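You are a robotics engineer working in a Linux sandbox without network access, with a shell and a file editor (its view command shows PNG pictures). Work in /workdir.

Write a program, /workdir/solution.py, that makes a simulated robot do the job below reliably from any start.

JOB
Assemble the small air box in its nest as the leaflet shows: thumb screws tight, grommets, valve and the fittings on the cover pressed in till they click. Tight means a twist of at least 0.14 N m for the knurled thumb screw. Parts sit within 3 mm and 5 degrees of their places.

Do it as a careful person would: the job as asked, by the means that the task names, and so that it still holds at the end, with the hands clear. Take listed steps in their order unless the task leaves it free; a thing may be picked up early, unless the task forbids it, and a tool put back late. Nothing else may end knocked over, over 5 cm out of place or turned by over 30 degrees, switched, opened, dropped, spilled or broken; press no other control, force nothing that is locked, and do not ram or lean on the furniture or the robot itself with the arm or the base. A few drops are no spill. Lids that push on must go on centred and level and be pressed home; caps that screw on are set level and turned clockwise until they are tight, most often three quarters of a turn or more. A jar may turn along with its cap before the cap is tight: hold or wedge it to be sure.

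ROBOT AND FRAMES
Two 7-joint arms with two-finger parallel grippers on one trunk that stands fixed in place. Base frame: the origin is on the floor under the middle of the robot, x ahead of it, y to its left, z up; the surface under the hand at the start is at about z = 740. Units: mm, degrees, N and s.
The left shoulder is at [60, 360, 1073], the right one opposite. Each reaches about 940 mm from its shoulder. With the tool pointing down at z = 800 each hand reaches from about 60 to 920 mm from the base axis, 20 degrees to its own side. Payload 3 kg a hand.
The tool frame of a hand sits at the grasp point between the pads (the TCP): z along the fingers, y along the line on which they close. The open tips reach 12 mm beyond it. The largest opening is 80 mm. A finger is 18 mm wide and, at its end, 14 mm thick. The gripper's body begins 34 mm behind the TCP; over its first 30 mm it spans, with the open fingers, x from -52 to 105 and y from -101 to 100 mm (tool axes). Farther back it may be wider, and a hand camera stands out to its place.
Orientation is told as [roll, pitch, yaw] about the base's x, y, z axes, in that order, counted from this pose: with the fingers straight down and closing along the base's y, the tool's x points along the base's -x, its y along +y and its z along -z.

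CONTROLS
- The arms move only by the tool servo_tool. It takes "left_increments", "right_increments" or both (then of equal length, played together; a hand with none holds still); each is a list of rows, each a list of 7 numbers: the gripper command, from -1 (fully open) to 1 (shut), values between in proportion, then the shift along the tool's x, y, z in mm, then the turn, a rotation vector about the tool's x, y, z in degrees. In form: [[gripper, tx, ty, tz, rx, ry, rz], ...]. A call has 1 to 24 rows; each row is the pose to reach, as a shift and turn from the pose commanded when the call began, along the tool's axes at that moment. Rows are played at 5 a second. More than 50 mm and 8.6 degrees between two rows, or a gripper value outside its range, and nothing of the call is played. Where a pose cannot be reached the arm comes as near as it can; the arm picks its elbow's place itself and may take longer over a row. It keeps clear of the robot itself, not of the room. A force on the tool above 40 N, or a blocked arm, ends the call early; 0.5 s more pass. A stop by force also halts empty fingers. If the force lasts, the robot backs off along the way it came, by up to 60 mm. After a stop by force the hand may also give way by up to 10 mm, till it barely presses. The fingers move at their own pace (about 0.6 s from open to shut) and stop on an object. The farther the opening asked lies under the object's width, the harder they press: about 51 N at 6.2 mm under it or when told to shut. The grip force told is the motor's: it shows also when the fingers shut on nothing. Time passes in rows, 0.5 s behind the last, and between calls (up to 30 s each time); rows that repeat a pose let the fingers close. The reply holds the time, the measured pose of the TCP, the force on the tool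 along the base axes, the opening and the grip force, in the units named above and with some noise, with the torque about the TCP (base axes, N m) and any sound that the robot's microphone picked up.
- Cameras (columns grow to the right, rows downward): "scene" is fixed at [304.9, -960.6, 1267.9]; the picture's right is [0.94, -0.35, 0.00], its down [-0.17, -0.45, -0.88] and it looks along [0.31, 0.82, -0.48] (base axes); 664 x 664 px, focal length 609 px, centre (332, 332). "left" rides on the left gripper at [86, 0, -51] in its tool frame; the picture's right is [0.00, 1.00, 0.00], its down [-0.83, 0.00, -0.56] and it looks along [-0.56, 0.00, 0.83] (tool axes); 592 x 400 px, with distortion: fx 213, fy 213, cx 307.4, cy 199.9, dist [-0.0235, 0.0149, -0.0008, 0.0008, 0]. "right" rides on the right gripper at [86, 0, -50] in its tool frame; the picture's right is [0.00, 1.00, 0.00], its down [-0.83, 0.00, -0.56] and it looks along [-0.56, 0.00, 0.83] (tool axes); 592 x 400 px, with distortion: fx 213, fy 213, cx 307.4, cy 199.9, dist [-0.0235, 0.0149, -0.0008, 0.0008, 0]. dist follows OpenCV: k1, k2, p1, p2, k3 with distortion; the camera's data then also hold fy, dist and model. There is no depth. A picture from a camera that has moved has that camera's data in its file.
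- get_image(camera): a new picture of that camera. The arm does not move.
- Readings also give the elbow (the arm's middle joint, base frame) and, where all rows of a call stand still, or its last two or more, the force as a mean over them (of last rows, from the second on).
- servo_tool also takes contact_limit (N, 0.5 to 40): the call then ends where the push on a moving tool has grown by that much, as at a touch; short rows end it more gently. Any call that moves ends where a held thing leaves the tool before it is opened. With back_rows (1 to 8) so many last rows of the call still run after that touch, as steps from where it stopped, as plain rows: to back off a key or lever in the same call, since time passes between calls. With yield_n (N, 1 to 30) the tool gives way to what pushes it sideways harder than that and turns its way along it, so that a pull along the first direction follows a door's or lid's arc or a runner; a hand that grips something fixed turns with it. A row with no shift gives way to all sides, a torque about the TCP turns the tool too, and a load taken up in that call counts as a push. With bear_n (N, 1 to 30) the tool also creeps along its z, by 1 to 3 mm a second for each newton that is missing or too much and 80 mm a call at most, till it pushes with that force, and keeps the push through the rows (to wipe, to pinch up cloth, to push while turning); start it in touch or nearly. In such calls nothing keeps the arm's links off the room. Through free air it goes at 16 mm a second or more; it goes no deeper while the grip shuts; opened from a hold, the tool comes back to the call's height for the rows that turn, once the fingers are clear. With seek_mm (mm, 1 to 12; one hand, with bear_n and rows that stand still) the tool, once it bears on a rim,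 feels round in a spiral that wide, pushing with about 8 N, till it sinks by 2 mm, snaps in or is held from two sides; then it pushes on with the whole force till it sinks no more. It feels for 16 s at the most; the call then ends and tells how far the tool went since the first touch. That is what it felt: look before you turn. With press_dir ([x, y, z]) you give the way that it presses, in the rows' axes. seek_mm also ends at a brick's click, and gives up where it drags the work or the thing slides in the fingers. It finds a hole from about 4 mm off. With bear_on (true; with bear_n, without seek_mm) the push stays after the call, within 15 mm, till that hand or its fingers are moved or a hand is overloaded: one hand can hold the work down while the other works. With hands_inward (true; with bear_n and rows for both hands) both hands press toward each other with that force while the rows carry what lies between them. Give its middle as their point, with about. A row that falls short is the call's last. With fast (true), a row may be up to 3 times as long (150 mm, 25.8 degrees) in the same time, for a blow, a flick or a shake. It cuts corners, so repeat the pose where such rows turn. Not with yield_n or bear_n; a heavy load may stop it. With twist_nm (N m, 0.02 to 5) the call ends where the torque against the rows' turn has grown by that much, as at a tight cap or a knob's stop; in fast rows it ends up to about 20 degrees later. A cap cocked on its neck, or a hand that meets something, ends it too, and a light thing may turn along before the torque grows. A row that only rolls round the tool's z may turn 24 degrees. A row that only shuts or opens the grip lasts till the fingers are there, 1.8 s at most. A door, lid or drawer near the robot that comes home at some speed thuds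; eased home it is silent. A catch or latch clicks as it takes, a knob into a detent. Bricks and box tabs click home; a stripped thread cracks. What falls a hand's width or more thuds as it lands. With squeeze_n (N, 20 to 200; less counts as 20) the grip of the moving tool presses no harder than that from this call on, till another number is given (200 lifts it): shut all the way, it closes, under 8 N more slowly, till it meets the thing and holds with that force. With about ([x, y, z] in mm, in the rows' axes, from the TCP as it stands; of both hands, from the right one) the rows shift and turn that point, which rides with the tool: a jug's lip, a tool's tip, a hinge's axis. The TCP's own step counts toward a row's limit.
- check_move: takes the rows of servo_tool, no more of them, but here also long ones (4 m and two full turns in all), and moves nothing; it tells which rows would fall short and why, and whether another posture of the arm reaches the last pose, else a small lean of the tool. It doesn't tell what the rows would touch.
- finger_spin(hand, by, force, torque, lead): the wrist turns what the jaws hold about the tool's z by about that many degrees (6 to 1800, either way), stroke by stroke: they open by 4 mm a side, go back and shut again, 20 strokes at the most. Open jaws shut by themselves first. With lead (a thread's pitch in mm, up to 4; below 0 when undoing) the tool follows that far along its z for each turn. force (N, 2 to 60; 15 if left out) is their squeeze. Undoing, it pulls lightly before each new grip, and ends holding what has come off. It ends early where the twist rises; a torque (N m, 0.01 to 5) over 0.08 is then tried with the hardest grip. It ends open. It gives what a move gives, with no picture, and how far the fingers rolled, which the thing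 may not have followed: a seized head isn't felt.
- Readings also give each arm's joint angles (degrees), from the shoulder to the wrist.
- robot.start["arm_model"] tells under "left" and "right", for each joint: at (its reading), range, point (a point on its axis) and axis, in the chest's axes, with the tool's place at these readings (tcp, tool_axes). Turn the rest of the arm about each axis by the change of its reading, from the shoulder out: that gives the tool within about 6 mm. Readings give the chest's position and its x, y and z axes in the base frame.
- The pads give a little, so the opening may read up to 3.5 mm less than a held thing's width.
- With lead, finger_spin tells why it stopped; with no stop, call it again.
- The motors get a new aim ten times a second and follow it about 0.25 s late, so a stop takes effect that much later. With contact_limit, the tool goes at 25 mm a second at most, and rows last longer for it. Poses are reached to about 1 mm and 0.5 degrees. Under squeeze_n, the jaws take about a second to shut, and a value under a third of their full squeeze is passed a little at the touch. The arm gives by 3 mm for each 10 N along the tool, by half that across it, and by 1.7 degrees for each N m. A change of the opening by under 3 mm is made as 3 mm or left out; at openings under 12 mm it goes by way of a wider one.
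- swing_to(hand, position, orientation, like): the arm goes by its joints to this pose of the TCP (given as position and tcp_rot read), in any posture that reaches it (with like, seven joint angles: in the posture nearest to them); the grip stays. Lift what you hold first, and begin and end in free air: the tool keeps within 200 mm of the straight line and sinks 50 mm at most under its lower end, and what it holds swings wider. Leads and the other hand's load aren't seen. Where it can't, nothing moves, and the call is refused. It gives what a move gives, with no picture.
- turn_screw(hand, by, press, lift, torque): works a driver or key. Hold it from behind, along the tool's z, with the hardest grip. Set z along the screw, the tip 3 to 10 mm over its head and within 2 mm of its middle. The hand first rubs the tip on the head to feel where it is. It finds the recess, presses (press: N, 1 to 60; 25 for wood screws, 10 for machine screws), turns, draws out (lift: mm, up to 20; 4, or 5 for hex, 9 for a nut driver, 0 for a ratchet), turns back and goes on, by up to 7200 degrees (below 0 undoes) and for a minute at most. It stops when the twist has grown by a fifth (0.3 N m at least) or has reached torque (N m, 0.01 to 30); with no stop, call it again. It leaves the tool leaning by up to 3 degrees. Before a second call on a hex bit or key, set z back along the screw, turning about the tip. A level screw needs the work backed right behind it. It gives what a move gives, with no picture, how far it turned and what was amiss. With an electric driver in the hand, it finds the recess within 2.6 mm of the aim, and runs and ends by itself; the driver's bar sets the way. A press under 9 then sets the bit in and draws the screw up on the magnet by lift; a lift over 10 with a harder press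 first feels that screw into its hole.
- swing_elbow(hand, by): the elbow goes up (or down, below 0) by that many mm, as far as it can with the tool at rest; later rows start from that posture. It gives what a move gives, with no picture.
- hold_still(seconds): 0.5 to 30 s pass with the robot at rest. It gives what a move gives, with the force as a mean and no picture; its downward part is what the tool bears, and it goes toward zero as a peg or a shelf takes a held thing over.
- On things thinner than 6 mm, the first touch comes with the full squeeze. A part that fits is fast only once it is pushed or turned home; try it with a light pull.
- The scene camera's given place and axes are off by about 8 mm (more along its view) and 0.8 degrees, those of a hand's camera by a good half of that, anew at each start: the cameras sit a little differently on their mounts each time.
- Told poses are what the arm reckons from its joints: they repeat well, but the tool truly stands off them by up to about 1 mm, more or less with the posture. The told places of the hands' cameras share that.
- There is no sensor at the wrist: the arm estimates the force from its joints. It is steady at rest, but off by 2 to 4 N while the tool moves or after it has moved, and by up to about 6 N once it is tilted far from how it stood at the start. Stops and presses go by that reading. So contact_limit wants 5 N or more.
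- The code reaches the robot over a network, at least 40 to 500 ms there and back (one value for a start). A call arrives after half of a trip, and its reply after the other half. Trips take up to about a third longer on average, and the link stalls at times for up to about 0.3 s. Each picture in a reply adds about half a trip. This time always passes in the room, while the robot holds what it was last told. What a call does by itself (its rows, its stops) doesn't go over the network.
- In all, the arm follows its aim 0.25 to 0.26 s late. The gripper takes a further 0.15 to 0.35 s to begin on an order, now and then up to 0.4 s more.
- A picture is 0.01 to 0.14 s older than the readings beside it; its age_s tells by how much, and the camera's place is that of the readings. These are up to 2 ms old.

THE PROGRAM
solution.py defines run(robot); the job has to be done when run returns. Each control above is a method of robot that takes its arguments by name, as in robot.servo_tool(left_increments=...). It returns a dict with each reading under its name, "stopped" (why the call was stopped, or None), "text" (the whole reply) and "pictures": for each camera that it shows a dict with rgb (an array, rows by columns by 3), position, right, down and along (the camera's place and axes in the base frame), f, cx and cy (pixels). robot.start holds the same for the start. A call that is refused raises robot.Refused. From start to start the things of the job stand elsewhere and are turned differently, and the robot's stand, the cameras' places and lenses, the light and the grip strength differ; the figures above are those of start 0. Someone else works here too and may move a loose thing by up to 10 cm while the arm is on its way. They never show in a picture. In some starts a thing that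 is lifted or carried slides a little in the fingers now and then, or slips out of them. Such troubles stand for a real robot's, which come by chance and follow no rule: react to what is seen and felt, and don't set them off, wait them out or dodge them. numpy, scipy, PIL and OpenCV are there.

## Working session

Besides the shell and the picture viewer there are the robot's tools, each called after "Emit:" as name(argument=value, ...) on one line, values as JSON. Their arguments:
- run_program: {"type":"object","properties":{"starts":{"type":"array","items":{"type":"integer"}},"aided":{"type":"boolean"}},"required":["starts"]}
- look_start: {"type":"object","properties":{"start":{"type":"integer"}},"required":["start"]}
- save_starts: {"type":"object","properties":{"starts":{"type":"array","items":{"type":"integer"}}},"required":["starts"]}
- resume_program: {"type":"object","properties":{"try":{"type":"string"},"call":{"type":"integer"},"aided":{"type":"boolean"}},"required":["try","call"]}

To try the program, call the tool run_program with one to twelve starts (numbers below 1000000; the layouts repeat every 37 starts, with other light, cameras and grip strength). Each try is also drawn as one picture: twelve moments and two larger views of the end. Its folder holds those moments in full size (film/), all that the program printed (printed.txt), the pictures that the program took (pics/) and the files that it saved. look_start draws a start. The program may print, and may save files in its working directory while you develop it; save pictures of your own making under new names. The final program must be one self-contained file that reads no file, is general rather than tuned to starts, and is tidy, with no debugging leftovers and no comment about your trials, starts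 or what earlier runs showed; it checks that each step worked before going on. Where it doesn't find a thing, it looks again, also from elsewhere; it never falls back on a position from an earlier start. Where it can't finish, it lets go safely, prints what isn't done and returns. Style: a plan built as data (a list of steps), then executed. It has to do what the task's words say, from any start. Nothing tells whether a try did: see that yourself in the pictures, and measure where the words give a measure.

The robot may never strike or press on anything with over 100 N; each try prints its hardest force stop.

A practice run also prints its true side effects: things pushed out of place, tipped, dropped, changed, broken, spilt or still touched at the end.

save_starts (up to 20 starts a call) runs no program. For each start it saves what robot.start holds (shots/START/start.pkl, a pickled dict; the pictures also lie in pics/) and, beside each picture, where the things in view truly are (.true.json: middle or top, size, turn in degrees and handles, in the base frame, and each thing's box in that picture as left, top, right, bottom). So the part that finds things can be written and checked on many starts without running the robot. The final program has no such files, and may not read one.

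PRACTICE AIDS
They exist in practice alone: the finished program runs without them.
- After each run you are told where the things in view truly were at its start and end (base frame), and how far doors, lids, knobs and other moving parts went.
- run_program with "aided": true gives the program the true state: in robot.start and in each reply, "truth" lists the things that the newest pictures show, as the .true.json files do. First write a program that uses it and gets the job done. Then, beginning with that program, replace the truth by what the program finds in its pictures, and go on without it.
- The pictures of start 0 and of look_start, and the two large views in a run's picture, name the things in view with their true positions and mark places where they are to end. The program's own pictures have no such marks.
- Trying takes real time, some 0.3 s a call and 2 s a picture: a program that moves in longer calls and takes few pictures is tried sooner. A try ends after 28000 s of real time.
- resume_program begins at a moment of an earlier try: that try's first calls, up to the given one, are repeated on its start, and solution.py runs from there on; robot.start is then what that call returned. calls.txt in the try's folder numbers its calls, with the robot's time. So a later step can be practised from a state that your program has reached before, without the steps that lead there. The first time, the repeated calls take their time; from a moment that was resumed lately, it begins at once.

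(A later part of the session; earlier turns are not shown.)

View /workdir/v/b.png

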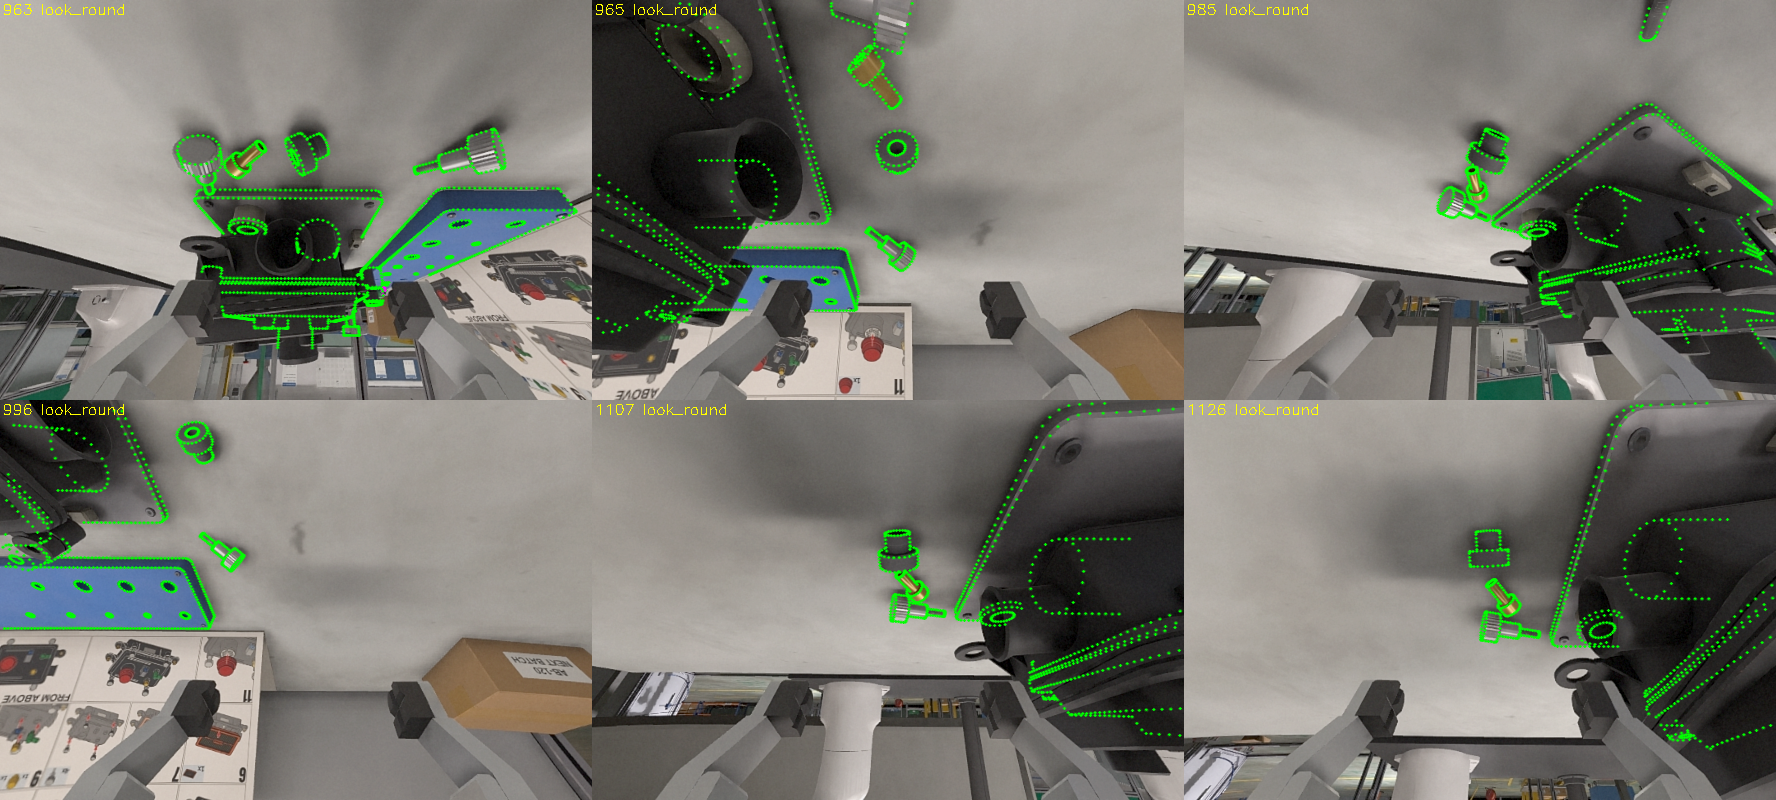

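```bash
cd /workdir; f(){ awk -v a=$2 -v b=$3 '{c=substr($1,2)+0} c>=a&&c<=b' runs/$1/log.txt | grep -v "sighted\|look over\|swing\|squash\|stance\|truth  bu\|measured \(screw\|cap\|bung\|elbow\|sensor\|straight\)\|STEP" | cut -d' ' -f1,3- | sed 's/  */ /g' | cut -c1-${4:-125}; echo; }; f 054_start159 961 1200 | head -42;  f 054_start167 1493 1750 | head -42; sed -n '/^def bore/,/^class Shape/p' src/20_shape.py | head -30; grep -n "def blocks" -A14 src/20_shape.py
```

```text
[961 heard pop
[962 heard pop, pop
[962 released at [ 70. -77.3 66.5] tilt 0.2
[963 truth insert bu z772y122 z776y-59 z771y126 gr 767 777 766 sc 533,-70,824t0 533,70,822t0 687,-70,822t0 co 611,0,832 ho 
[965 heard snap
[970 inspected bush[576.6 117.4 779.2] t0 s0.34 [-117.5 -33.4 26.7]
[974 heard pop
[974 feel 5.3 z796.8 xy[0. 0.1] touch
[975 heard snap
[975 stopped: stopped in row 3 (left hand): the force on the tool passed its limit at 40 N (the readings are from after the s
[975 bear(30, 8) d[ 0.5 -0.6 -0.1] z796.7 F[-0.9 0.7 0.3]
[984 inspected bush[577. 118. 770.9] t0 s0.70 [-118.1 -33. 18.4]
[987 feel 4.0 z795.5 xy[-0.2 0.4] touch
[988 bear(30, 8) d[ 0.4 -0.3 -0.2] z795.3 F[-11.5 7. 29.6]
[996 inspected bush[ 576.4 -116.9 774.5] t0 s0.03 [116.8 -33.2 22. ]
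[1003 measured bush[ 580.6 -112.7 783.6] t85 s0.03 local [112.7 -29.1 43.6] moved 9.4 85 (was s0.41)
[1003 REFUTED bush[ 576.5 -117.3 776.5] t0 s0.41
[1003 !! press (grommet): the bush has left its place
[1008 inspected grommet[ 575.8 -119.1 769.3] t0 s0.20 [119.1 -33.8 20.3]
[1011 feel 15.3 z799.9 xy[ 0.4 -0.3] touch
[1021 measured grommet[ 584.3 -110.8 781.1] t153 s0.30 local [110.8 -25.4 41.1] moved 18.8 153 (was s0.29)
[1032 measured grommet[ 576.3 -122.7 759.3] t156 s0.39 local [122.7 -33.4 19.3] moved 8.2 156 (was s0.29)
[1032 !! press (grommet): the grommet does not sit as deep as it should
[1043 measured grommet[ 576.8 -122.1 758.5] t155 s0.38 local [122.1 -32.9 18.5] moved 1.2 3 (was s0.39)
[1052 measured grommet[ 577.2 -123.1 759.6] t155 s0.33 local [123.1 -32.5 19.6] moved 1.0 4 (was s0.39)
[1052 REFUTED grommet[ 576.3 -122.7 759.3] t156 s0.39
[1069 stock(8 views): grommet[619.4 -47. 853.5] t7 s0.33 | missing ['bush']
[1077 measured grommet[616.6 -50.3 866.2] t67 s0.24 local [ 50.2 6.8 126.2] moved 13.3 60 (was s0.33)
[1077 REFUTED grommet[619.4 -47. 853.5] t7 s0.33
[1095 stock(8 views): grommet[604.2 -53.8 857.5] t13 s0.34 | missing ['bush']
[1104 measured grommet[604.6 -50.2 861.6] t39 s0.28 local [ 50.1 -5.2 121.6] moved 5.5 43 (was s0.34)
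[1112 measured grommet[604.6 -50.3 861.4] t41 s0.31 local [ 50.2 -5.2 121.4] moved 5.3 46 (was s0.34)
[1112 REFUTED grommet[604.2 -53.8 857.5] t13 s0.34
[1130 stock(8 views): | missing ['grommet', 'bush']
[1148 stock(8 views): | missing ['grommet', 'bush']
[1164 stock(8 views): | missing ['grommet', 'bush']
[1185 stock(8 views): | missing ['grommet', 'bush']

[1493 heard pop
[1493 spin 970.0 z839.6 other [0.8, -0.6, -0.6]
[1494 truth spin bu z771y100 z771y20 gr 766 766 sc 483,-120,820t0 483,20,819t0 637,-120,819t0 637,20,822t0 co 561,-50,832 ho 
[1495 stopped: the twist at the wrist rose to the torque asked for
[1495 spin 95.0 z839.8 other [0.4, -1.1, -0.3]
[1496 truth spin bu z771y100 z771y20 gr 766 766 sc 482,-120,819t0 483,20,819t0 636,-120,819t0 637,20,822t0 co 560,-50,832 ho 
[1497 jaws 32 tz0.01
[1501 grip True w20.8/21.3 gf32.5
[1502 jaws 0 tz0.02
[1503 stopped: stopped in row 4 (right hand): the torque grew by the amount asked; the commanded pose is now the measured one
[1503 turn 8 tz-0.01 gf32.8
[1504 turn 17 tz-0.22 gf32.6
[1505 jaws 32 tz0.04
[1512 inspected bush[527. 68. 770.4] t0 s0.75 [-118.2 -32.7 17.9]
[1517 feel 3.7 z795.2 xy[-0.1 -0.8] touch
[1518 bear(30, 8) d[-0.1 -0.1 -0.2] z795.0 F[-8.9 6.5 30. ]
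[1529 inspected bush[ 524.5 -167.5 777.5] t0 s0.48 [117.4 -35. 25. ]
[1533 feel 4.0 z795.5 xy[-0. 0.3] touch
[1534 bear(30, 8) d[ 0.5 0.1 -0.2] z795.3 F[-12.4 -4.9 30.8]
[1544 inspected bush[ 595. -167.9 776.4] t0 s0.00 [117.6 35.4 23.9]
[1553 measured bush[ 593.4 -166.7 777.5] t4 s0.00 local [116.4 33.8 37.5] moved 1.0 4 (was s0.50)
[1553 REFUTED bush[ 594.2 -166.8 777. ] t0 s0.50
[1553 !! press (grommet): the bush has left its place
[1565 inspected grommet[ 595.1 -167.8 769.9] t0 s0.19 [117.5 35.5 20.9]
[1574 measured grommet[ 592.7 -169.4 757. ] t180 s0.41 local [119.1 33.2 17. ] moved 9.1 180 (was s0.35)
[1583 measured grommet[ 592.7 -169.1 756.6] t180 s0.46 local [118.8 33.1 16.6] moved 9.5 180 (was s0.35)
[1583 !! press (grommet): the grommet has left its place
[1591 measured grommet[ 592.7 -169.1 756.4] t178 s0.34 local [118.8 33.1 16.4] moved 0.2 2 (was s0.46)
[1600 measured grommet[ 592.8 -171. 758.1] t161 s0.43 local [120.7 33.2 18.1] moved 2.4 19 (was s0.46)
[1600 way R w22/36 u41y-99-d30y120 t90 (1.4/1.7)
[1608 feel 0.5 z764.3 xy[ 0.4 -0.1] 
[1610 grip False w29.2/21.6 gf27.8
[1611 !! fit part (grommet): the jaws did not close on the grommet as planned
[1623 measured grommet[ 592.5 -171.1 758. ] t158 s0.36 local [120.8 32.9 18. ] moved 0.4 3 (was s0.43)
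[1637 measured grommet[ 593.3 -169.8 757.3] t180 s0.34 local [119.5 33.7 17.3] moved 1.5 19 (was s0.43)
[1637 REFUTED grommet[ 592.8 -171. 758.1] t161 s0.43
[1654 stock(8 views): grommet[ 524.7 -202.7 750.7] t90 s0.57 sensor[489.1 -44.3 759.8] t3 s0.33 | missing ['bush']
[1661 measured grommet[ 533.2 -206.8 750.7] t90 s0.50 local [156.6 -26.4 10.7] moved 9.5 178 (was s0.57)
[1661 way R w18/32 u45y-114-d0y90 t90 (2.3/2.4) > R w22/36 d22y180-u67y-90 t0H (0.4/1.7)
[1669 feel 9.3 z768.2 xy[0.1 0.3] touch
[1669 !! fit part (grommet): the hand met something on its way to the grommet
[1680 measured grommet[ 533.3 -206.7 750.7] t90 s0.44 local [156.4 -26.2 10.7] moved 0.2 1 (was s0.50)
def bore(z, d, deep=30, **options):
    return rod(z - deep, z, d, hole=True, **options)


def window(z, lx, ly, corner=0.0, deep=1, **options):
    return slab(z - deep, z, lx, ly, corner, hole=True, **options)


def lathe(*steps):
    """Rods stacked along z; each step is (height of its top, diameter[, top diameter])."""
    return [rod(z0, *step) for z0, step in zip([0] + [s[0] for s in steps], steps)]


ALONG_X = frame(R=turn(Y, 90))          # lays a piece's z along x; its "at" is then (-z, y)


class Shape:
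125:    def blocks(self, points, deeper):
126-        """Which points lie that deep in the shape, and not in one of its holes."""
127-        inside = self.depth(points) > deeper
128-        for hole in self.holes:
129-            inside[inside] = hole.depth(points[inside]) < -deeper
130-        return inside
131-
132-    def hides(self, points, eye, slack=0.3):
133-        """Which points the shape hides from the eye (both in the shape's frame)."""
134-        if not len(points):
135-            return np.zeros(0, bool)
136-        normals, room = self.normals.astype("f4"), (self.offsets - slack - self.normals @ eye).astype("f4")
137-        closing = (points - eye).astype("f4") @ normals.T
138-        t = room / np.where(np.abs(closing) < 1e-6, np.float32(1e-6), closing)
139-        enter = np.maximum.reduceat(np.where(closing <= -1e-6, t, np.float32(0)), self.firsts, axis=1)
```

```bash
cd /workdir && wc -l src/* && cat src/25_parts.py
```

```text
    92 src/10_geom.py
   150 src/20_shape.py
   105 src/25_parts.py
    96 src/28_hand.py
   252 src/30_view.py
   232 src/40_arm.py
   325 src/50_find.py
   271 src/60_plan.py
   242 src/65_bench.py
   514 src/70_job.py
    76 src/80_run.py
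  2355 total

# --------------------------------------------------------------------- parts
# A part's z points up once it is fitted, and its origin is the middle of its underside.

SIGNS = (1, -1)
LUGS = [(70 * a, 77.1 * b) for a in SIGNS for b in SIGNS]
EARS = [(-118, -34), (118, -34), (118, 34)]
VALVE_BOSS, BUNG_BOSS, ELBOW_BOSS, SENSOR_BOSS, TUBE = (-55.9, -22.1), (-47.3, 27.6), (-57.6, -23.3), (-12.1, -18.1), (46, 0)


def walls(z0, z1, lx, ly, thick):
    """Four unseen walls inside a rectangle."""
    return [slab(z0, z1, lx - 6, thick, at=(0, s * (ly - thick) / 2), drawn=False) for s in SIGNS] \
        + [slab(z0, z1, thick, ly - 6, at=(s * (lx - thick) / 2, 0), drawn=False) for s in SIGNS]


def housing():
    pieces = [slab(7.7, 9.5, 178, 118, drawn=False), slab(59, 62, 195.7, 135.7, 11.8, solid=False), window(62, 174.5, 114.5, 7),
              rod(9.5, 19.3, 19.3, at=VALVE_BOSS), bore(19.3, 10.9, at=VALVE_BOSS),
              rod(-121, -88, 34, T=ALONG_X, at=(-33, 24)),
              *walls(9.5, 59, 180, 120, 3), *walls(59, 62, 195.7, 135.7, 10.6)]
    for at in LUGS:
        pieces += [rod(45, 62.2, 17.5, at=at, sides=16), bore(62.2, 4.4, at=at, sides=16)]
    for x, y in EARS:
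        pieces += [rod(21, 24.8, 29.8, at=(x, y)), bore(24.8, 15.5, at=(x, y)),
                   slab(21, 24.8, 28, 25, at=(np.sign(x) * 104, y), drawn=False),
                   slab(24.8, 36, 13, 25, at=(np.sign(x) * 96.5, y), drawn=False)]
    for x, s in itertools.product((-74, -21.2, -14.8, 30, 74), SIGNS):
        pieces.append(slab(9.5, 33.3, 2.7, 7, at=(x, s * 53.8)))
    return pieces


def cover():
    pieces = [slab(0, 7, 195.6, 135.6, 11.7), slab(7, 22.7, 180, 120, 11, taper=5), rod(22.7, 57.6, 44, at=TUBE),
              bore(57.6, 41.2, at=TUBE), slab(22.7, 31.7, 18.3, 24.1, 2, at=SENSOR_BOSS),
              window(31.7, 9.4, 13.5, deep=14, at=SENSOR_BOSS)]
    for at in LUGS:
        pieces += [rod(0, 10, 17.2, at=at, sides=16), bore(10, 6.1, at=at, sides=16)]
    for at in (BUNG_BOSS, ELBOW_BOSS):
        pieces += [rod(22.7, 31.5, 19, 16, at=at, sides=16), bore(31.5, 11.6, at=at, sides=16)]
    return pieces


def grid():
    pieces = [slab(0, 8.6, 171.1, 111.1, 6.7, solid=False), window(8.6, 164.1, 104.1, 3), slab(0, 9, 164, 10.7),
              *walls(0, 8.6, 171.1, 111.1, 3.5)]
    for s in SIGNS:
        pieces += [slab(0, 8, 2.5, 104, at=(s * 27.9, 0)), slab(0, 6, 1.8, 104, at=(s * 57.6, 0))]
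        pieces += [slab(0, 6, 54, 1.8, at=(s * 55, t * 27.8)) for t in SIGNS]
    return pieces


def nest():
    """The nest and the two trays that are screwed down behind it, in the housing's frame."""
    pieces = [slab(0, 7.7, 282, 150.2, 7, colour="steel"),
              *(slab(7.7, 22, 10, 20, at=at, drawn=False) for at in ((-96, -5), (96, 0))),
              *(slab(7.7, 24, 30, 10, at=np.sign(at) * (62, 65.5), drawn=False) for at in LUGS),
              slab(0, 19.3, 289.7, 95.9, 6, at=(0, 165.3), colour="blue"), slab(0, 12.3, 249.8, 95.7, 6, at=(290, 165.2), colour="blue"),
              window(12.3, 114.3, 3.6, deep=12, at=(231.8, 137.1)), window(12.3, 9.6, 13.6, deep=12, at=(198.2, 183.1)),
              bore(12.3, 13, at=(254, 185), sides=16)]
    for y, row in ((142.3, (15, 15, 15, 8.7, 8.7, 8.7)), (188.3, (11, 6.1, 6.1, 6.1, 6.1, 12.9))):
        pieces += [bore(19.3, d, at=(48 * k - 120, y), sides=16) for k, d in enumerate(row)]
    return pieces


def leaflet():
    """The leaflet on its stand, with some of its printed lines."""
    def strip(y0, y1, z):
        return np.array([(210, y1, z), (-210, y1, z), (-210, y0, z), (210, y0, z)])

    sheet = frame((0, 0, 5.3), turn(X, 60))
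    return [Piece(strip(-2.5, 200, 0), strip(149, 153, 262.5), drawn=False), window(0, 420, 297, at=(0, 148.5), T=sheet),
            window(0, 402, 87, at=(0, 51.5), T=sheet), window(0, 160.8, 87, at=(-40.2, 51.5), T=sheet)]


def room():
    """The back wall and the two cartons at it, in the housing's frame."""
    return [slab(0, 500, 1500, 20, at=(0, 447)), slab(0, 119, 142, 180, T=flat(610.3, 321.5, 0, 93.7), colour="card"),
            slab(0, 85, 130, 200, T=flat(-601.2, 330.8, 0, 83), colour="card")]


SHAPES = {
    "housing": Shape(housing(), 3),
    "nest": Shape(nest(), 4),
    "leaflet": Shape(leaflet(), 10),
    "room": Shape(room(), 25),
    "cover": Shape(cover(), 3),
    "grid": Shape(grid(), 3),
    "filter": Shape([slab(0, 19.9, 167.2, 106.2, 4, colour="paper"), slab(19.9, 22.7, 185.8, 125.7, 7.8, solid=False),
                     window(22.7, 161.8, 103.8, 3), *walls(19.9, 22.7, 185.8, 125.7, 11.5),
                     slab(19.9, 24.4, 110, 50, drawn=False), slab(22.7, 36, 50.9, 10.5)], 3),
    "baffle": Shape([slab(0, 21.7, 2.5, 111.6), slab(14, 22, 11.8, 39.4)]
                    + [window(1.25, 7.6, 10.7, at=(-8.2, 15.9 * k - 39.75), T=flat(0, 0, 0, side) @ ALONG_X)
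                       for k in range(6) for side in (0, 180)]),
    "grommet": Shape(lathe((10.1, 13), (18, 21.6)) + [bore(18, 9.1)]),
    "bush": Shape(lathe((17.1, 7.2), (25, 13.4)) + [bore(25, 5.4)]),
    "valve": Shape(lathe((8, 9.2), (18, 15.5)) + [bore(18, 8.5)]),
    "screw": Shape(lathe((16.2, 4.9), (32.6, 11), (43, 21.3))),
    "bung": Shape(lathe((8, 10.5), (10, 19), (21, 15.7))),
    "straightener": Shape(lathe((13.5, 39.2), (26, 11.9))),
    "cap": Shape(lathe((1.5, 55.1), (12, 51.1), (26.2, 41.3))),
    "elbow": Shape(lathe((8, 10.8), (10, 18.7), (27.5, 15.7), (30.5, 15.7, 10.7))
                   + [rod(0, 25.8, 10.6, T=ALONG_X, at=(-21.9, 0))]),
    "sensor": Shape([slab(0, 11.1, 12.6, 8.6), slab(11.1, 24.1, 26, 18.1), slab(14.5, 23.1, 14.1, 14.1, at=(20, 0), colour="blue")]),
}
```

```bash
cd /workdir && cat src/70_job.py
```

```text
# -------------------------------------------------------------------- the job

@dataclass(frozen=True, eq=False)
class Seat:
    """Where a part goes, in the frame of its base. Heights count from there."""
    kind: str
    base: str
    pose: np.ndarray
    entry: float            # the height at which the part meets the rim of its place
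    let_go: float           # the height at which the jaws may open
    push: float = 0         # the force with which it is pushed home
    rest: float = 0         # for parts that click in: the height at which they lie before that

    def lines_up(self, other):
        return self.base == other.base and np.allclose(self.pose[:2, 3], other.pose[:2, 3])


def ring(radius, *angles):
    return [radius * turn(Z, a + b) @ X for a in angles for b in (0, 180)]


SCREW_HEAD = 21.3
# The offsets from its aim at which a part is tried in its place, in rounds with a new look before each.
PECKS = ([0 * X] + ring(1.1, 0, 60, 120), [0 * X] + ring(1.9, 30, 90, 150), ring(0.7, 90) + ring(2.2, 0, 60, 120))


class Job(Bench):
    """Picks parts up and fits them."""

    def __init__(self, robot, wanted):
        super().__init__(robot, wanted)
        self.done, self.pressed, self.tries, self.random = set(), set(), Counter(), np.random.default_rng(0)
        self.sore, self.faults = [], Counter()      # tool poses that have failed, and how often each seat or thing has

    def seated(self, seat, above=0.0):
        return Thing(seat.kind, SHAPES[seat.kind], raised(self.the(seat.base).pose @ seat.pose, above))

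    def target(self, seat, arms, choice=None, thing=None):
        end = site(self.seated(seat, seat.let_go), arms, self.relief(thing), self.sore, choice)
        end.seat = seat
        return end

    def table_sites(self, kind, arms, choice=None, as_it_is=None):
        """Sites on the bare table where a part can be set down."""
        (x, y), relief = self.the("housing").pose[:2, 3], self.relief()
        box, rounds = ((x - 240, x + 200, y - 600, y + 600), 2) if HANDLING[kind].large else ((x - 200, x + 100, y - 450, y + 450), 1)
        return [site(thing, arms, relief, self.sore, choice, HANDLING[kind].rights, price)
                for spot in free_spots(kind, self.arms, relief, box, rounds)
                for thing, price in resting(kind, spot, as_it_is) if relief.at(thing.skin, 10).max() == TABLE]

    def stops(self, kind):
        """Pairs of sites for setting a part down and taking it up again: on the table, or in a free hole of the trays."""
        relief = self.relief()
        stops = [(down, site(down.thing, self.arms, relief, self.sore)) for down in self.table_sites(kind, self.arms)]
        for hole, yaw in itertools.product(HANDLING[kind].holes, range(0, 360, 30)):
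            seat = Seat(kind, "nest", flat(*hole, yaw), 8, 2)
            thing = self.seated(seat)
            if relief.at(thing.middle, 26) < thing.pose[2, 3] + seat.entry + 3 and not self.the("nest").shape.blocks(
                    place(seat.pose, thing.shape.skin), 1).any():
                stop = site(thing, self.arms, relief, self.sore)
                stop.seat = seat
                stops.append((stop, stop))
        return stops

    def way(self, thing, seat, toll=2.0):
        """The moves that take a part to its seat. Without a seat, or from a tight spot, the one that takes it into the open."""
        rolls = HANDLING[thing.kind].rolls if thing.pose[2, 3] < TABLE + 1.2 and tilt(thing.pose) < 8 else (0,)
        start, lying = [site(thing, self.arms, self.relief(), self.sore, rolls=rolls)], thing.pose[:3, :3]
        ends = [self.target(seat, self.arms, None, thing)] if seat else self.table_sites(thing.kind, self.arms)
        way = cheapest_way(start, ends)
        if seat and not (way and way[0].price < 3 + toll):
            way = cheapest_way(start, ends, self.stops(thing.kind), toll)
        if tilt(thing.pose) > 150 and thing.kind in ("bush", "screw"):      # it stands on its head, and is let go so that it topples
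            lying = turn(X, 118)
            way = way or cheapest_way(start, self.table_sites(thing.kind, self.arms, None, lying))
        effort = way[0].effort if way else np.inf
        if effort > 5.5 and thing.shape.radius < 50:
            tight = pinch(thing, self.arms, self.relief(thing), self.sore, self.random)
            if tight.prices.min() + 2.5 < effort:
                return cheapest_way([tight], self.table_sites(thing.kind, self.arms, tight.grasps, lying)) or way
        return way

    def choose(self, seat):
        """The part that is easiest to take to a seat, and an arm for it."""
        def price(move):
            thing = move.start.thing
            return min(move.price, move.start.prices.min() + 6, 99) - 3 * thing.score + 5 * self.caged(thing)

        relief, end = self.relief(), self.target(seat, self.arms)
        move = min((Move(site(thing, self.arms, relief, self.sore), end) for thing in self.loose(seat.kind)), key=price)
        return move.start.thing, self.arms[move.arm] if move.price < np.inf else self.nearer_arm(move.start.thing.middle)

    def find(self, seat):
        """The part for a seat, seen from close by. One in doubt is taken only if the whole bench shows no better."""
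        for _ in range(2):
            for _ in itertools.chain([None], self.search(seat.kind)):
                while self.loose(seat.kind):
                    thing, arm = self.choose(seat)
                    if self.examine(arm, thing) and not self.uncage(thing):
                        return thing
            self.refuted.clear()
            self.obscure.add(seat.kind)
        raise DeadEnd(f"no {seat.kind} is to be seen")

    @staticmethod
    def grip(arm, kind, width):
        """Closes the jaws on a part, on a hard one by stages so as not to jolt it. False if it isn't about that wide."""
        handling = HANDLING[kind]
        if handling.soft:
            return arm.squash(width)
        for opening in (width + 3.2, width - 0.2):
            if 12 < opening < arm.asked - 3:
                arm.jaws(opening, squeeze_n=handling.squeeze)
        arm.jaws(0, squeeze_n=handling.squeeze)
        return arm.grip_force > 3.5 and width - 4.5 < arm.opening < width + 2.5

    def take(self, move):
        """Grips a part and lifts it."""
        arm, thing = self.arms[move.arm], move.start.thing
        self.travel(arm, raised(move.take, 35), move.opening)
        seen = fit(thing, [arm.look()], self.beside(thing), (5, 3, 2, 1.5), SLIDING, thing)
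        self.sore.append(move.take)
        if seen.score < 0.15:
            self.faults[thing] += 1
            if self.faults[thing] > 1:
                self.refute(thing)
            raise Setback(f"the {thing.kind} is not where it was")
        tool = shifted(move.take, 0.75 * (seen.middle - thing.middle))
        arm.settle(raised(tool, 28))
        if arm.feel(tool) > 2:
            raise Setback(f"the hand met something on its way to the {thing.kind}")
        as_planned = self.grip(arm, thing.kind, move.width)
        if not (as_planned or move.start.pinched and arm.opening > 3 and arm.grip_force > 3.5):
            arm.jaws(move.opening)
            raise Setback(f"the jaws did not close on the {thing.kind} as planned")
        self.things.remove(thing)
        arm.held = thing.at(shifted(inverse(move.grasp), (tool - arm.pose)[2, 3] * arm.pose[2, :3]))
        arm.width, arm.gripped = move.width if as_planned else arm.opening + 1, arm.opening
        arm.move(raised(arm.pose, 35), speed=70)
        self.check_load(arm, arm.look())
        self.sore.pop()
        return arm

    def check_load(self, arm, view):
        """Measures how the held part lies between the jaws."""
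        held = arm.held
        slides = [held.pose] + [shifted(held.pose, d * way) for d in (-3, 3, 7) for way in (Z, -arm.pose[2, :3])] \
            + [twisted(held.pose, turn(Y, a), 7 * Z) for a in (-14, 14)]
        squashes = [1] + [(arm.opening + 1) / arm.width] * bool(8 < arm.opening < arm.width - 2.5)
        fits = [fit(held.at(T), [view.from_tool(squash)], (), (4, 3, 2, 1.5), IN_JAWS, held.at(T))
                for T in slides for squash in squashes]
        best = max(fits, key=lambda t: t.score * (1.2 if t in fits[:len(squashes)] else 1))
        if not arm.holding or arm.gripped < 3 and best.score < 0.2:
            raise Lost(f"the {held.kind} is not in the hand")
        arm.held = best if best.score > 0.2 else held

    @staticmethod
    def grasp(arm):
        """The choice of grasps of a loaded hand: the one it has, and dearer ones close to it for borderline cases."""
        near = [np.eye(4)] + [twisted(frame(-1.2 * Z), turn(Y, lean), 8 * Z) for lean in (0, -4, 4)]
        return inverse(arm.held.pose) @ near, np.full(4, arm.width), np.array([0, 12, 13, 13])

    def release(self, arm, opening):
        thing, arm.held = arm.held.at(arm.pose @ arm.held.pose), None
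        self.things.append(thing)
        arm.jaws(opening)
        arm.move(raised(arm.pose, 25), speed=70)
        return thing

    def set_down(self, arm, end=None):
        """Sets the held part on the table: at a planned site if that will do, else at the easiest."""
        kind, choice = arm.held.kind, self.grasp(arm)
        sites = [site(end.thing, [arm], self.relief(), self.sore, choice, HANDLING[kind].rights)] if end else []
        if not sites or sites[0].prices.min() > 8:
            sites += self.table_sites(kind, [arm], choice, (arm.pose @ arm.held.pose)[:3, :3])
        best = min((Move(s, s) for s in sites), key=lambda move: move.price, default=None)
        if not best or best.price == np.inf:
            raise Setback(f"there is no place for the {kind}")
        self.sore.append(best.give)
        self.travel(arm, raised(best.give, 14))
        arm.feel(raised(best.give, -2))
        self.sore.pop()
        return self.release(arm, best.opening)

    def insert(self, arm, seat, base=None):
        """Puts the held part into its place and lets it go. The base is looked at from there, unless it is given."""
        known, hover, hidden = self.the(seat.base), seat.entry + 14, bool(base)
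        target = self.target(seat, [arm], self.grasp(arm))
        move = Move(target, target)
        if move.price == np.inf:
            raise Setback(f"the {seat.kind} can't be fitted with this grasp")
        base, home = base or known, inverse(known.pose) @ raised(move.give, -seat.let_go) @ inverse(move.grasp)
        shallow = seat.rest > seat.entry - 4        # its height doesn't tell whether it is in: that has to be felt for

        def tool(above, aside=0 * X):
            return shifted(base.pose @ home @ inverse(arm.held.pose), above * Z + turn(Z, heading(move.give)) @ aside)

        def high():
            return arm.pose[2, 3] - tool(0)[2, 3]

        def sinks():
            touch = high()
            arm.bear(18, 4)
            if not self.heard.clicked and high() > max(touch - 0.9, seat.entry - 2):
                arm.bear(18, 4, seek_mm=3)
            return self.heard.clicked or high() < seat.entry + 1

        def goes_in(aside):
            arm.settle(tool(high(), aside))
            arm.feel(tool(seat.let_go - 1.5, aside), 6 if seat.kind in LARGE else 11)
            if self.heard.clicked or high() < min(seat.let_go + 2, seat.entry - 2) or shallow and sinks():
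                if seat.kind == "screw":        # it draws the cover into line with the housing
                    off = ((self.the("housing").pose - known.pose) @ seat.pose)[:3, 3] * (1, 1, 0)
                    arm.settle(shifted(tool(seat.let_go, aside), off))
                    known.pose = shifted(known.pose, off)
                return True
            arm.move(raised(arm.pose, max(seat.entry + 3 - high(), 3)))
            return False

        self.travel(arm, tool(hover))
        for pecks in PECKS:
            for _ in range(3):
                view = arm.look()
                self.check_load(arm, view)
                base = base if hidden else self.sighted(known, [view])
                miss = gap(arm.pose, tool(hover))
                arm.settle(tool(hover))
                if miss[0] < 1.5 and miss[1] < 2:
                    break
            self.heard.clicked = False
            arm.feel(tool(seat.entry + 3))
            if any(map(goes_in, [0 * X] if shallow else pecks)) and not (seat.kind == "screw" and self.has_slid(arm)):
                return self.release(arm, move.opening)
            arm.move(raised(arm.pose, hover - high()), speed=70)
        self.sore.append(tool(seat.let_go))
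        raise Setback(f"the {seat.kind} does not go in")

    def has_slid(self, arm):
        """Whether the held part has given way between the jaws."""
        before = arm.held
        self.check_load(arm, arm.look())
        moved = gap(before.pose, arm.held.pose)[0] > 3.5 or angle(before.pose[:3, 2], arm.held.pose[:3, 2]) > 8
        return moved and arm.held.score > 0.35

    def locate(self, thing, seat):
        """Looks how a part lies on its base. False if it is off its seat."""
        arm = next((arm for arm in self.arms if not arm.parked), self.nearer_arm(thing.middle))
        views = self.look_round(arm, thing.skin[::len(thing.skin) // 30], (140, 180, 230), 3, self.relief(thing))
        base, seen = self.the(seat.base), fit(thing, views, self.beside(thing))
        if seen.score < 0.2:
            raise Setback(f"the {thing.kind} is not in its place")
        thing.pose = base.pose @ inverse(self.sighted(base, views).pose) @ seen.pose
        if not self.lies_in(thing, seat):
            return False
        thing.pose = flat(*thing.pose[:2, 3], self.seated(seat).pose[2, 3], heading(thing.pose))
        return True

    def locate_base(self, seat):
        self.locate(*next((thing, its) for its, thing in self.fitted.items() if its.kind == seat.base))

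    def lies_in(self, thing, seat):
        """Whether a part lies in a seat, if not yet pressed home."""
        symmetry, offset = HANDLING[seat.kind].symmetry, inverse(self.seated(seat).pose) @ thing.pose
        offset[2, 3] -= np.clip(offset[2, 3], 0, seat.rest)
        distance, turned = min((gap(flat(0, 0, 0, k * 360 / symmetry), offset) for k in range(symmetry)), key=lambda g: g[1])
        return distance < 2 and (tilt(offset) < 8 if symmetry > 2 else turned < (1.5 if thing.shape.radius > 50 else 4))

    def set_aside(self, thing):
        if self.examine(self.nearer_arm(thing.middle), thing):
            self.carry(thing, None)

    def riders(self, thing):
        """The small loose parts that lie within a thing's outline."""
        outline = cv2.convexHull(thing.skin[:, :2].astype("f4"))
        return [t for t in self.loose() if t.kind in SMALL and max(cv2.pointPolygonTest(outline, tuple(p[:2]), True) for p in t.skin[::5]) > 1]

    def caged(self, thing):
        """Whether a part lies low in a cell of the grid, where the fingers can hardly get at it."""
        return tilt(thing.pose) > 15 and thing.skin[:, 2].min() < TABLE + 4 and any(thing in self.riders(t) for t in self.loose("grid"))

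    def uncage(self, thing):
        """Frees a caged part by lifting the grid away. False if it isn't caged, or if that can't be done."""
        if not self.caged(thing) or self.faults["grid"] > 2 or not self.way(self.the("grid"), None):
            return False
        self.faults["grid"] += 1
        grid = self.the("grid")
        for rider in self.riders(grid):
            if not self.caged(rider):
                self.set_aside(rider)
        self.set_aside(grid)
        return True

    def clear_off(self, thing):
        for rider in self.riders(thing):
            self.set_aside(rider)

    def drag(self, thing):
        """Draws a part out of a tight spot, or into easier reach. False if there is no way to do so."""
        found = stroke(thing, self.arms, self.relief(thing), self.sore, self.random)
        if found:
            arm, tool, shift = found
            self.sore.append(tool)
            self.travel(arm, raised(tool, 14), 0)
            if arm.feel(raised(tool, -3)) < 6:
                start = arm.pose
                arm.play(between(start, shifted(start, shift), 5), contact_limit=15)
                thing.pose = shifted(thing.pose, (arm.pose - start)[:3, 3] * (0.8, 0.8, 0))
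            arm.move(raised(arm.pose, 25), speed=70)
            self.forget(thing)
            next(self.search(thing.kind))
        return bool(found)

    def make_room(self, thing):
        """Sets aside the nearest loose thing that may be in the way of the hand."""
        def distance(other):
            return np.linalg.norm(other.skin - thing.middle, axis=1).min()

        for other in sorted((t for t in self.loose() if t is not thing and distance(t) < 160), key=distance):
            if self.way(other, None):
                return self.set_aside(other)

    def carry(self, thing, seat):
        """Takes a part to its seat, by way of the table if one grasp won't do, and gives it as it lies then."""
        for toll in range(2, 14, 2):
            way = self.way(thing, seat, toll)
            failures = sum(np.linalg.norm(tool[:3, 3] - thing.middle) < 30 for tool in self.sore)
            if (not way or way[0].effort > 4 and failures % 3 == 2) and self.drag(thing):
                raise Setback(f"the {thing.kind} had to be drawn into the open first")
            if not way:
                if seat:
                    self.make_room(thing)
                raise Setback(f"there was no way to grip the {thing.kind}")
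            arm, end = self.arms[way[0].arm], way[0].end
            if seat and end.seat is seat:
                base = None
                if seat.kind in LARGE:      # it will hide its base, so that is looked at first
                    self.travel(arm, raised(way[0].give, 60), 80)
                    base = self.sighted(self.the(seat.base), [arm.look()])
                return self.insert(self.take(way[0]), seat, base)
            thing = self.insert(self.take(way[0]), end.seat) if end.seat else self.set_down(self.take(way[0]), end)
            if not self.examine(self.arms[way[len(way) > 1].arm], thing) and seat:
                raise Setback(f"the {thing.kind} is not where it was set down")
            if not seat:
                return thing
        raise Setback(f"the {thing.kind} does not come to lie as needed")

    def fit_part(self, seat):
        """Finds a part and puts it in its place. One that lies there already is left, unless that has been tried."""
        thing = next((t for t in self.loose(seat.kind) if self.faults[seat] < 2 and self.lies_in(t, seat)), None)
        if not thing:
            self.clear_off(self.seated(seat))
            thing = self.find(seat)
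            if thing.kind in LARGE:
                self.clear_off(thing)
            thing = self.carry(thing, seat)
        if thing.shape.radius > 50 and not self.locate(thing, seat):        # the others are checked in later steps
            raise Setback(f"the {seat.kind} does not lie true")
        self.fitted[seat] = thing

    def unfit(self, arm, seat, why):
        """Takes note that a part is not in its place after all, and that the one under it has to be checked."""
        self.faults[seat] += 1
        self.pressed.discard(seat)
        self.done -= {step for step in self.done if step.seat is seat
                      or step.action is Job.press and step.seat.lines_up(seat)}
        self.examine(arm, self.fitted.pop(seat))
        return Setback(why)

    def inspect(self, seat):
        """Looks whether a part is still in its seat."""
        thing, relief = self.fitted[seat], self.relief(self.fitted[seat])
        arm, top = self.nearer_arm(thing.middle), thing.skin[thing.skin[:, 2] > thing.skin[:, 2].max() - 7]
        views = self.look_round(arm, top[::len(top) // 30], (125, 155, 195), 2, relief)
        seen = judged(fit(thing, views, self.beside(thing), (4, 3, 2, 1.5), LEVEL), views, self.beside(thing), relief)
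        if seen.score < 0.12 or gap(seen.pose, thing.pose)[0] > 4:
            raise self.unfit(arm, seat, f"the {seat.kind} has left its place")

    def stance(self, tools, opening, thing):
        """The best arm and the best of some tool poses for working on a thing; no pose if there is no room."""
        relief, prices = self.relief(thing), []
        for arm in self.arms:
            postures, room = arm.chain.solve(np.concatenate([tools, [arm.pose]]))[0], arm.chain.leeway(tools)
            prices.append(abs(postures[:-1] - postures[-1]).max(1) / 300 + 3 * (arm is not self.nearer_arm(thing.middle))
                          + np.where(room > 0, 5 * (1 - room / 40).clip(0) ** 2, np.inf))
        prices += relief.crowding(tools, BODY, BODY_GRADES) + relief.crowding(tools, finger_points(opening), FINGER_GRADES) \
            + angle(tools[:, :3, 2], -Z) / 4
        arm, k = np.unravel_index(np.argmin(prices), prices.shape)
        return self.arms[arm], tools[k] if prices[arm, k] < np.inf else None

    def press(self, seat, paces=(1, 2.5, 4.5)):
        """Pushes a part home with the shut fingertips, harder and harder till it has clicked. A grommet may bear its bush."""
        upper = next((other for other in self.fitted if other.kind == "bush" and other.lines_up(seat)), seat)
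        thing, home, again = self.fitted[upper], self.seated(upper), seat in self.pressed
        top = place(home.pose, (0, 0, thing.shape.skin[:, 2].max()))
        arm, tool = self.stance(fingertips(top, (0, -12, 12, -24, 24)), 0, thing)
        if tool is None or self.relief(thing).at(top) > top[2]:     # it was pressed before, and has since been built over
            return
        if again and seat is upper and seat.kind == "grommet":
            self.inspect(seat)
        self.travel(arm, raised(tool, seat.entry + 5), 0)
        if again and not self.heard.loose:
            return
        self.heard.clicked &= not again
        high = arm.feel(raised(tool, -4)) - 4
        if -3 < high < seat.rest + 3 and not (again and self.heard.clicked):
            arm.bear(seat.push, 8)
            for pace in paces if seat.rest else ():
                if not (self.heard.clicked or again and seat.rest > 3) or arm.pose[2, 3] - tool[2, 3] > 3:
                    arm.bear(15)
                    arm.play([raised(arm.pose, -depth) for depth in np.arange(pace, 16, pace)])
                    arm.bear(8)
            high = arm.pose[2, 3] - tool[2, 3]
        arm.move(raised(tool, 25), speed=70)
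        leeway, self.heard.clicked = 3.5 if seat.rest and self.heard.clicked else 2.4, False
        if abs(high) > leeway:
            raise self.unfit(arm, upper, f"the {upper.kind} does not sit as deep as it should")
        thing.pose = home.pose
        self.pressed.add(seat)

    def mend(self):
        """After a pop: looks whether the bushes are still in, and presses the parts that click till it is made up for."""
        if self.heard.popped:
            for seat in [seat for seat in self.fitted if seat.kind == "bush"]:
                self.inspect(seat)
            self.heard.popped = False
            for paces, seat in itertools.product(((), (1,)), [seat for seat in self.fitted if seat.rest and seat in self.pressed]):
                if self.heard.loose:
                    self.press(seat, paces)
            self.heard.loose *= self.heard.popped

    def reach_screw(self, seat):
        """Takes the shut fingers to over a screw. Gives the arm, and its pose on the head of one not yet turned in."""
        screw, nest = self.fitted[seat], self.the("nest")
        screw.pose = self.the("housing").pose @ COVER.pose @ seat.pose
        arm, head = self.stance(fingertips(place(screw.pose, (0, 0, 39 - TIP)), [0]), 32, screw)
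        if head is None:
            raise Setback("there is no room for the hand at a screw")
        self.travel(arm, raised(head, 32), 32)
        off = place(self.sighted(nest, [arm.look()]).pose @ inverse(nest.pose), screw.middle) - screw.middle
        top = shifted(raised(head, TIP + 4), 0.7 * off * (1, 1, 0))
        arm.move(raised(top, 15), 0)
        return arm, top

    def start_screw(self, seat):
        """Runs a screw less than half way in, so that the cover can still give to the others."""
        arm, top = self.reach_screw(seat)
        roll, heights = arm.joints[6], [arm.twirl(top)]
        while -7.5 < heights[-1] < 4 and heights[-1] > max(heights[0] - 1, -3) and len(heights) < 7:
            heights.append(arm.twirl(top))
        arm.roll_to(roll)
        if not -7.5 < heights[-1] < 4:
            raise self.unfit(arm, seat, "a screw does not stand in its hole")

    def tighten(self, seat):
        """Runs a screw down onto the cover, and gives it a last turn with the hardest grip."""
        arm, top = self.reach_screw(seat)
        roll, heights = arm.joints[6], [arm.twirl(top) for _ in range(5)]
        arm.roll_to(roll)
        if not -7.5 < heights[-1] < 4:
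            raise self.unfit(arm, seat, "a screw does not stand in its hole")
        arm.jaws(32)
        arm.feel(raised(top, heights[-1] - TIP))
        arm.settle(raised(top, heights[-1] - TIP))
        if not (self.grip(arm, "screw", SCREW_HEAD) and any(arm.spin(1800) for _ in range(4))):
            arm.jaws(32)
            arm.roll_to(roll)
            raise Setback("a screw does not draw down")
        self.fitted[seat].pose[2, 3] = self.seated(seat, -5.5).pose[2, 3]
        for _ in range(6):
            arm.jaws(32)
            arm.roll_to(roll)
            self.grip(arm, "screw", SCREW_HEAD)
            arm.jaws(0, squeeze_n=200)
            arm.play([arm.pose @ flat(0, 0, 0, a) for a in range(3, 46, 3)], twist_nm=0.3)
            if "torque" in arm.trouble:
                arm.play([arm.pose @ flat(0, 0, 0, a) for a in range(3, 19, 3)])
                return arm.jaws(32)
        arm.jaws(32)
        raise Setback("a screw does not get tight")

    def hands_clear(self):
        for arm in self.arms:
            self.park(arm)

    def lay_down(self, arm):
        """Gets rid of a load: on a free spot if it can, else where the hand is."""
        for _ in range(3):
            try:
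                arm.play(between(arm.pose, raised(arm.pose, 20), 14))
                self.check_load(arm, arm.look())
                return self.set_down(arm)
            except Setback as setback:
                if isinstance(setback, Lost) or not arm.held:
                    return
        arm.feel(raised(arm.pose, TABLE - arm.pose[2, 3]))
        self.release(arm, arm.opening + 12)

    def recover(self):
        """After a setback: hands up, and what they hold back on the table. What they have lost is looked for at once."""
        for arm in self.arms:
            load = arm.held
            if load:
                self.lay_down(arm)
            if arm.pose[2, 3] < TABLE + 160:
                arm.play(between(arm.pose, raised(arm.pose, 30), 14))
            if arm.held:
                self.last_seen[load.kind], arm.held = place(arm.pose, load.middle), None
                self.refuted.clear()
                next(self.search(load.kind))

    def review(self):
        """Looks over the whole bench again."""
        self.take_stock(self.look_over(self.whole, 225, 40, self.arms), self.whole)
```

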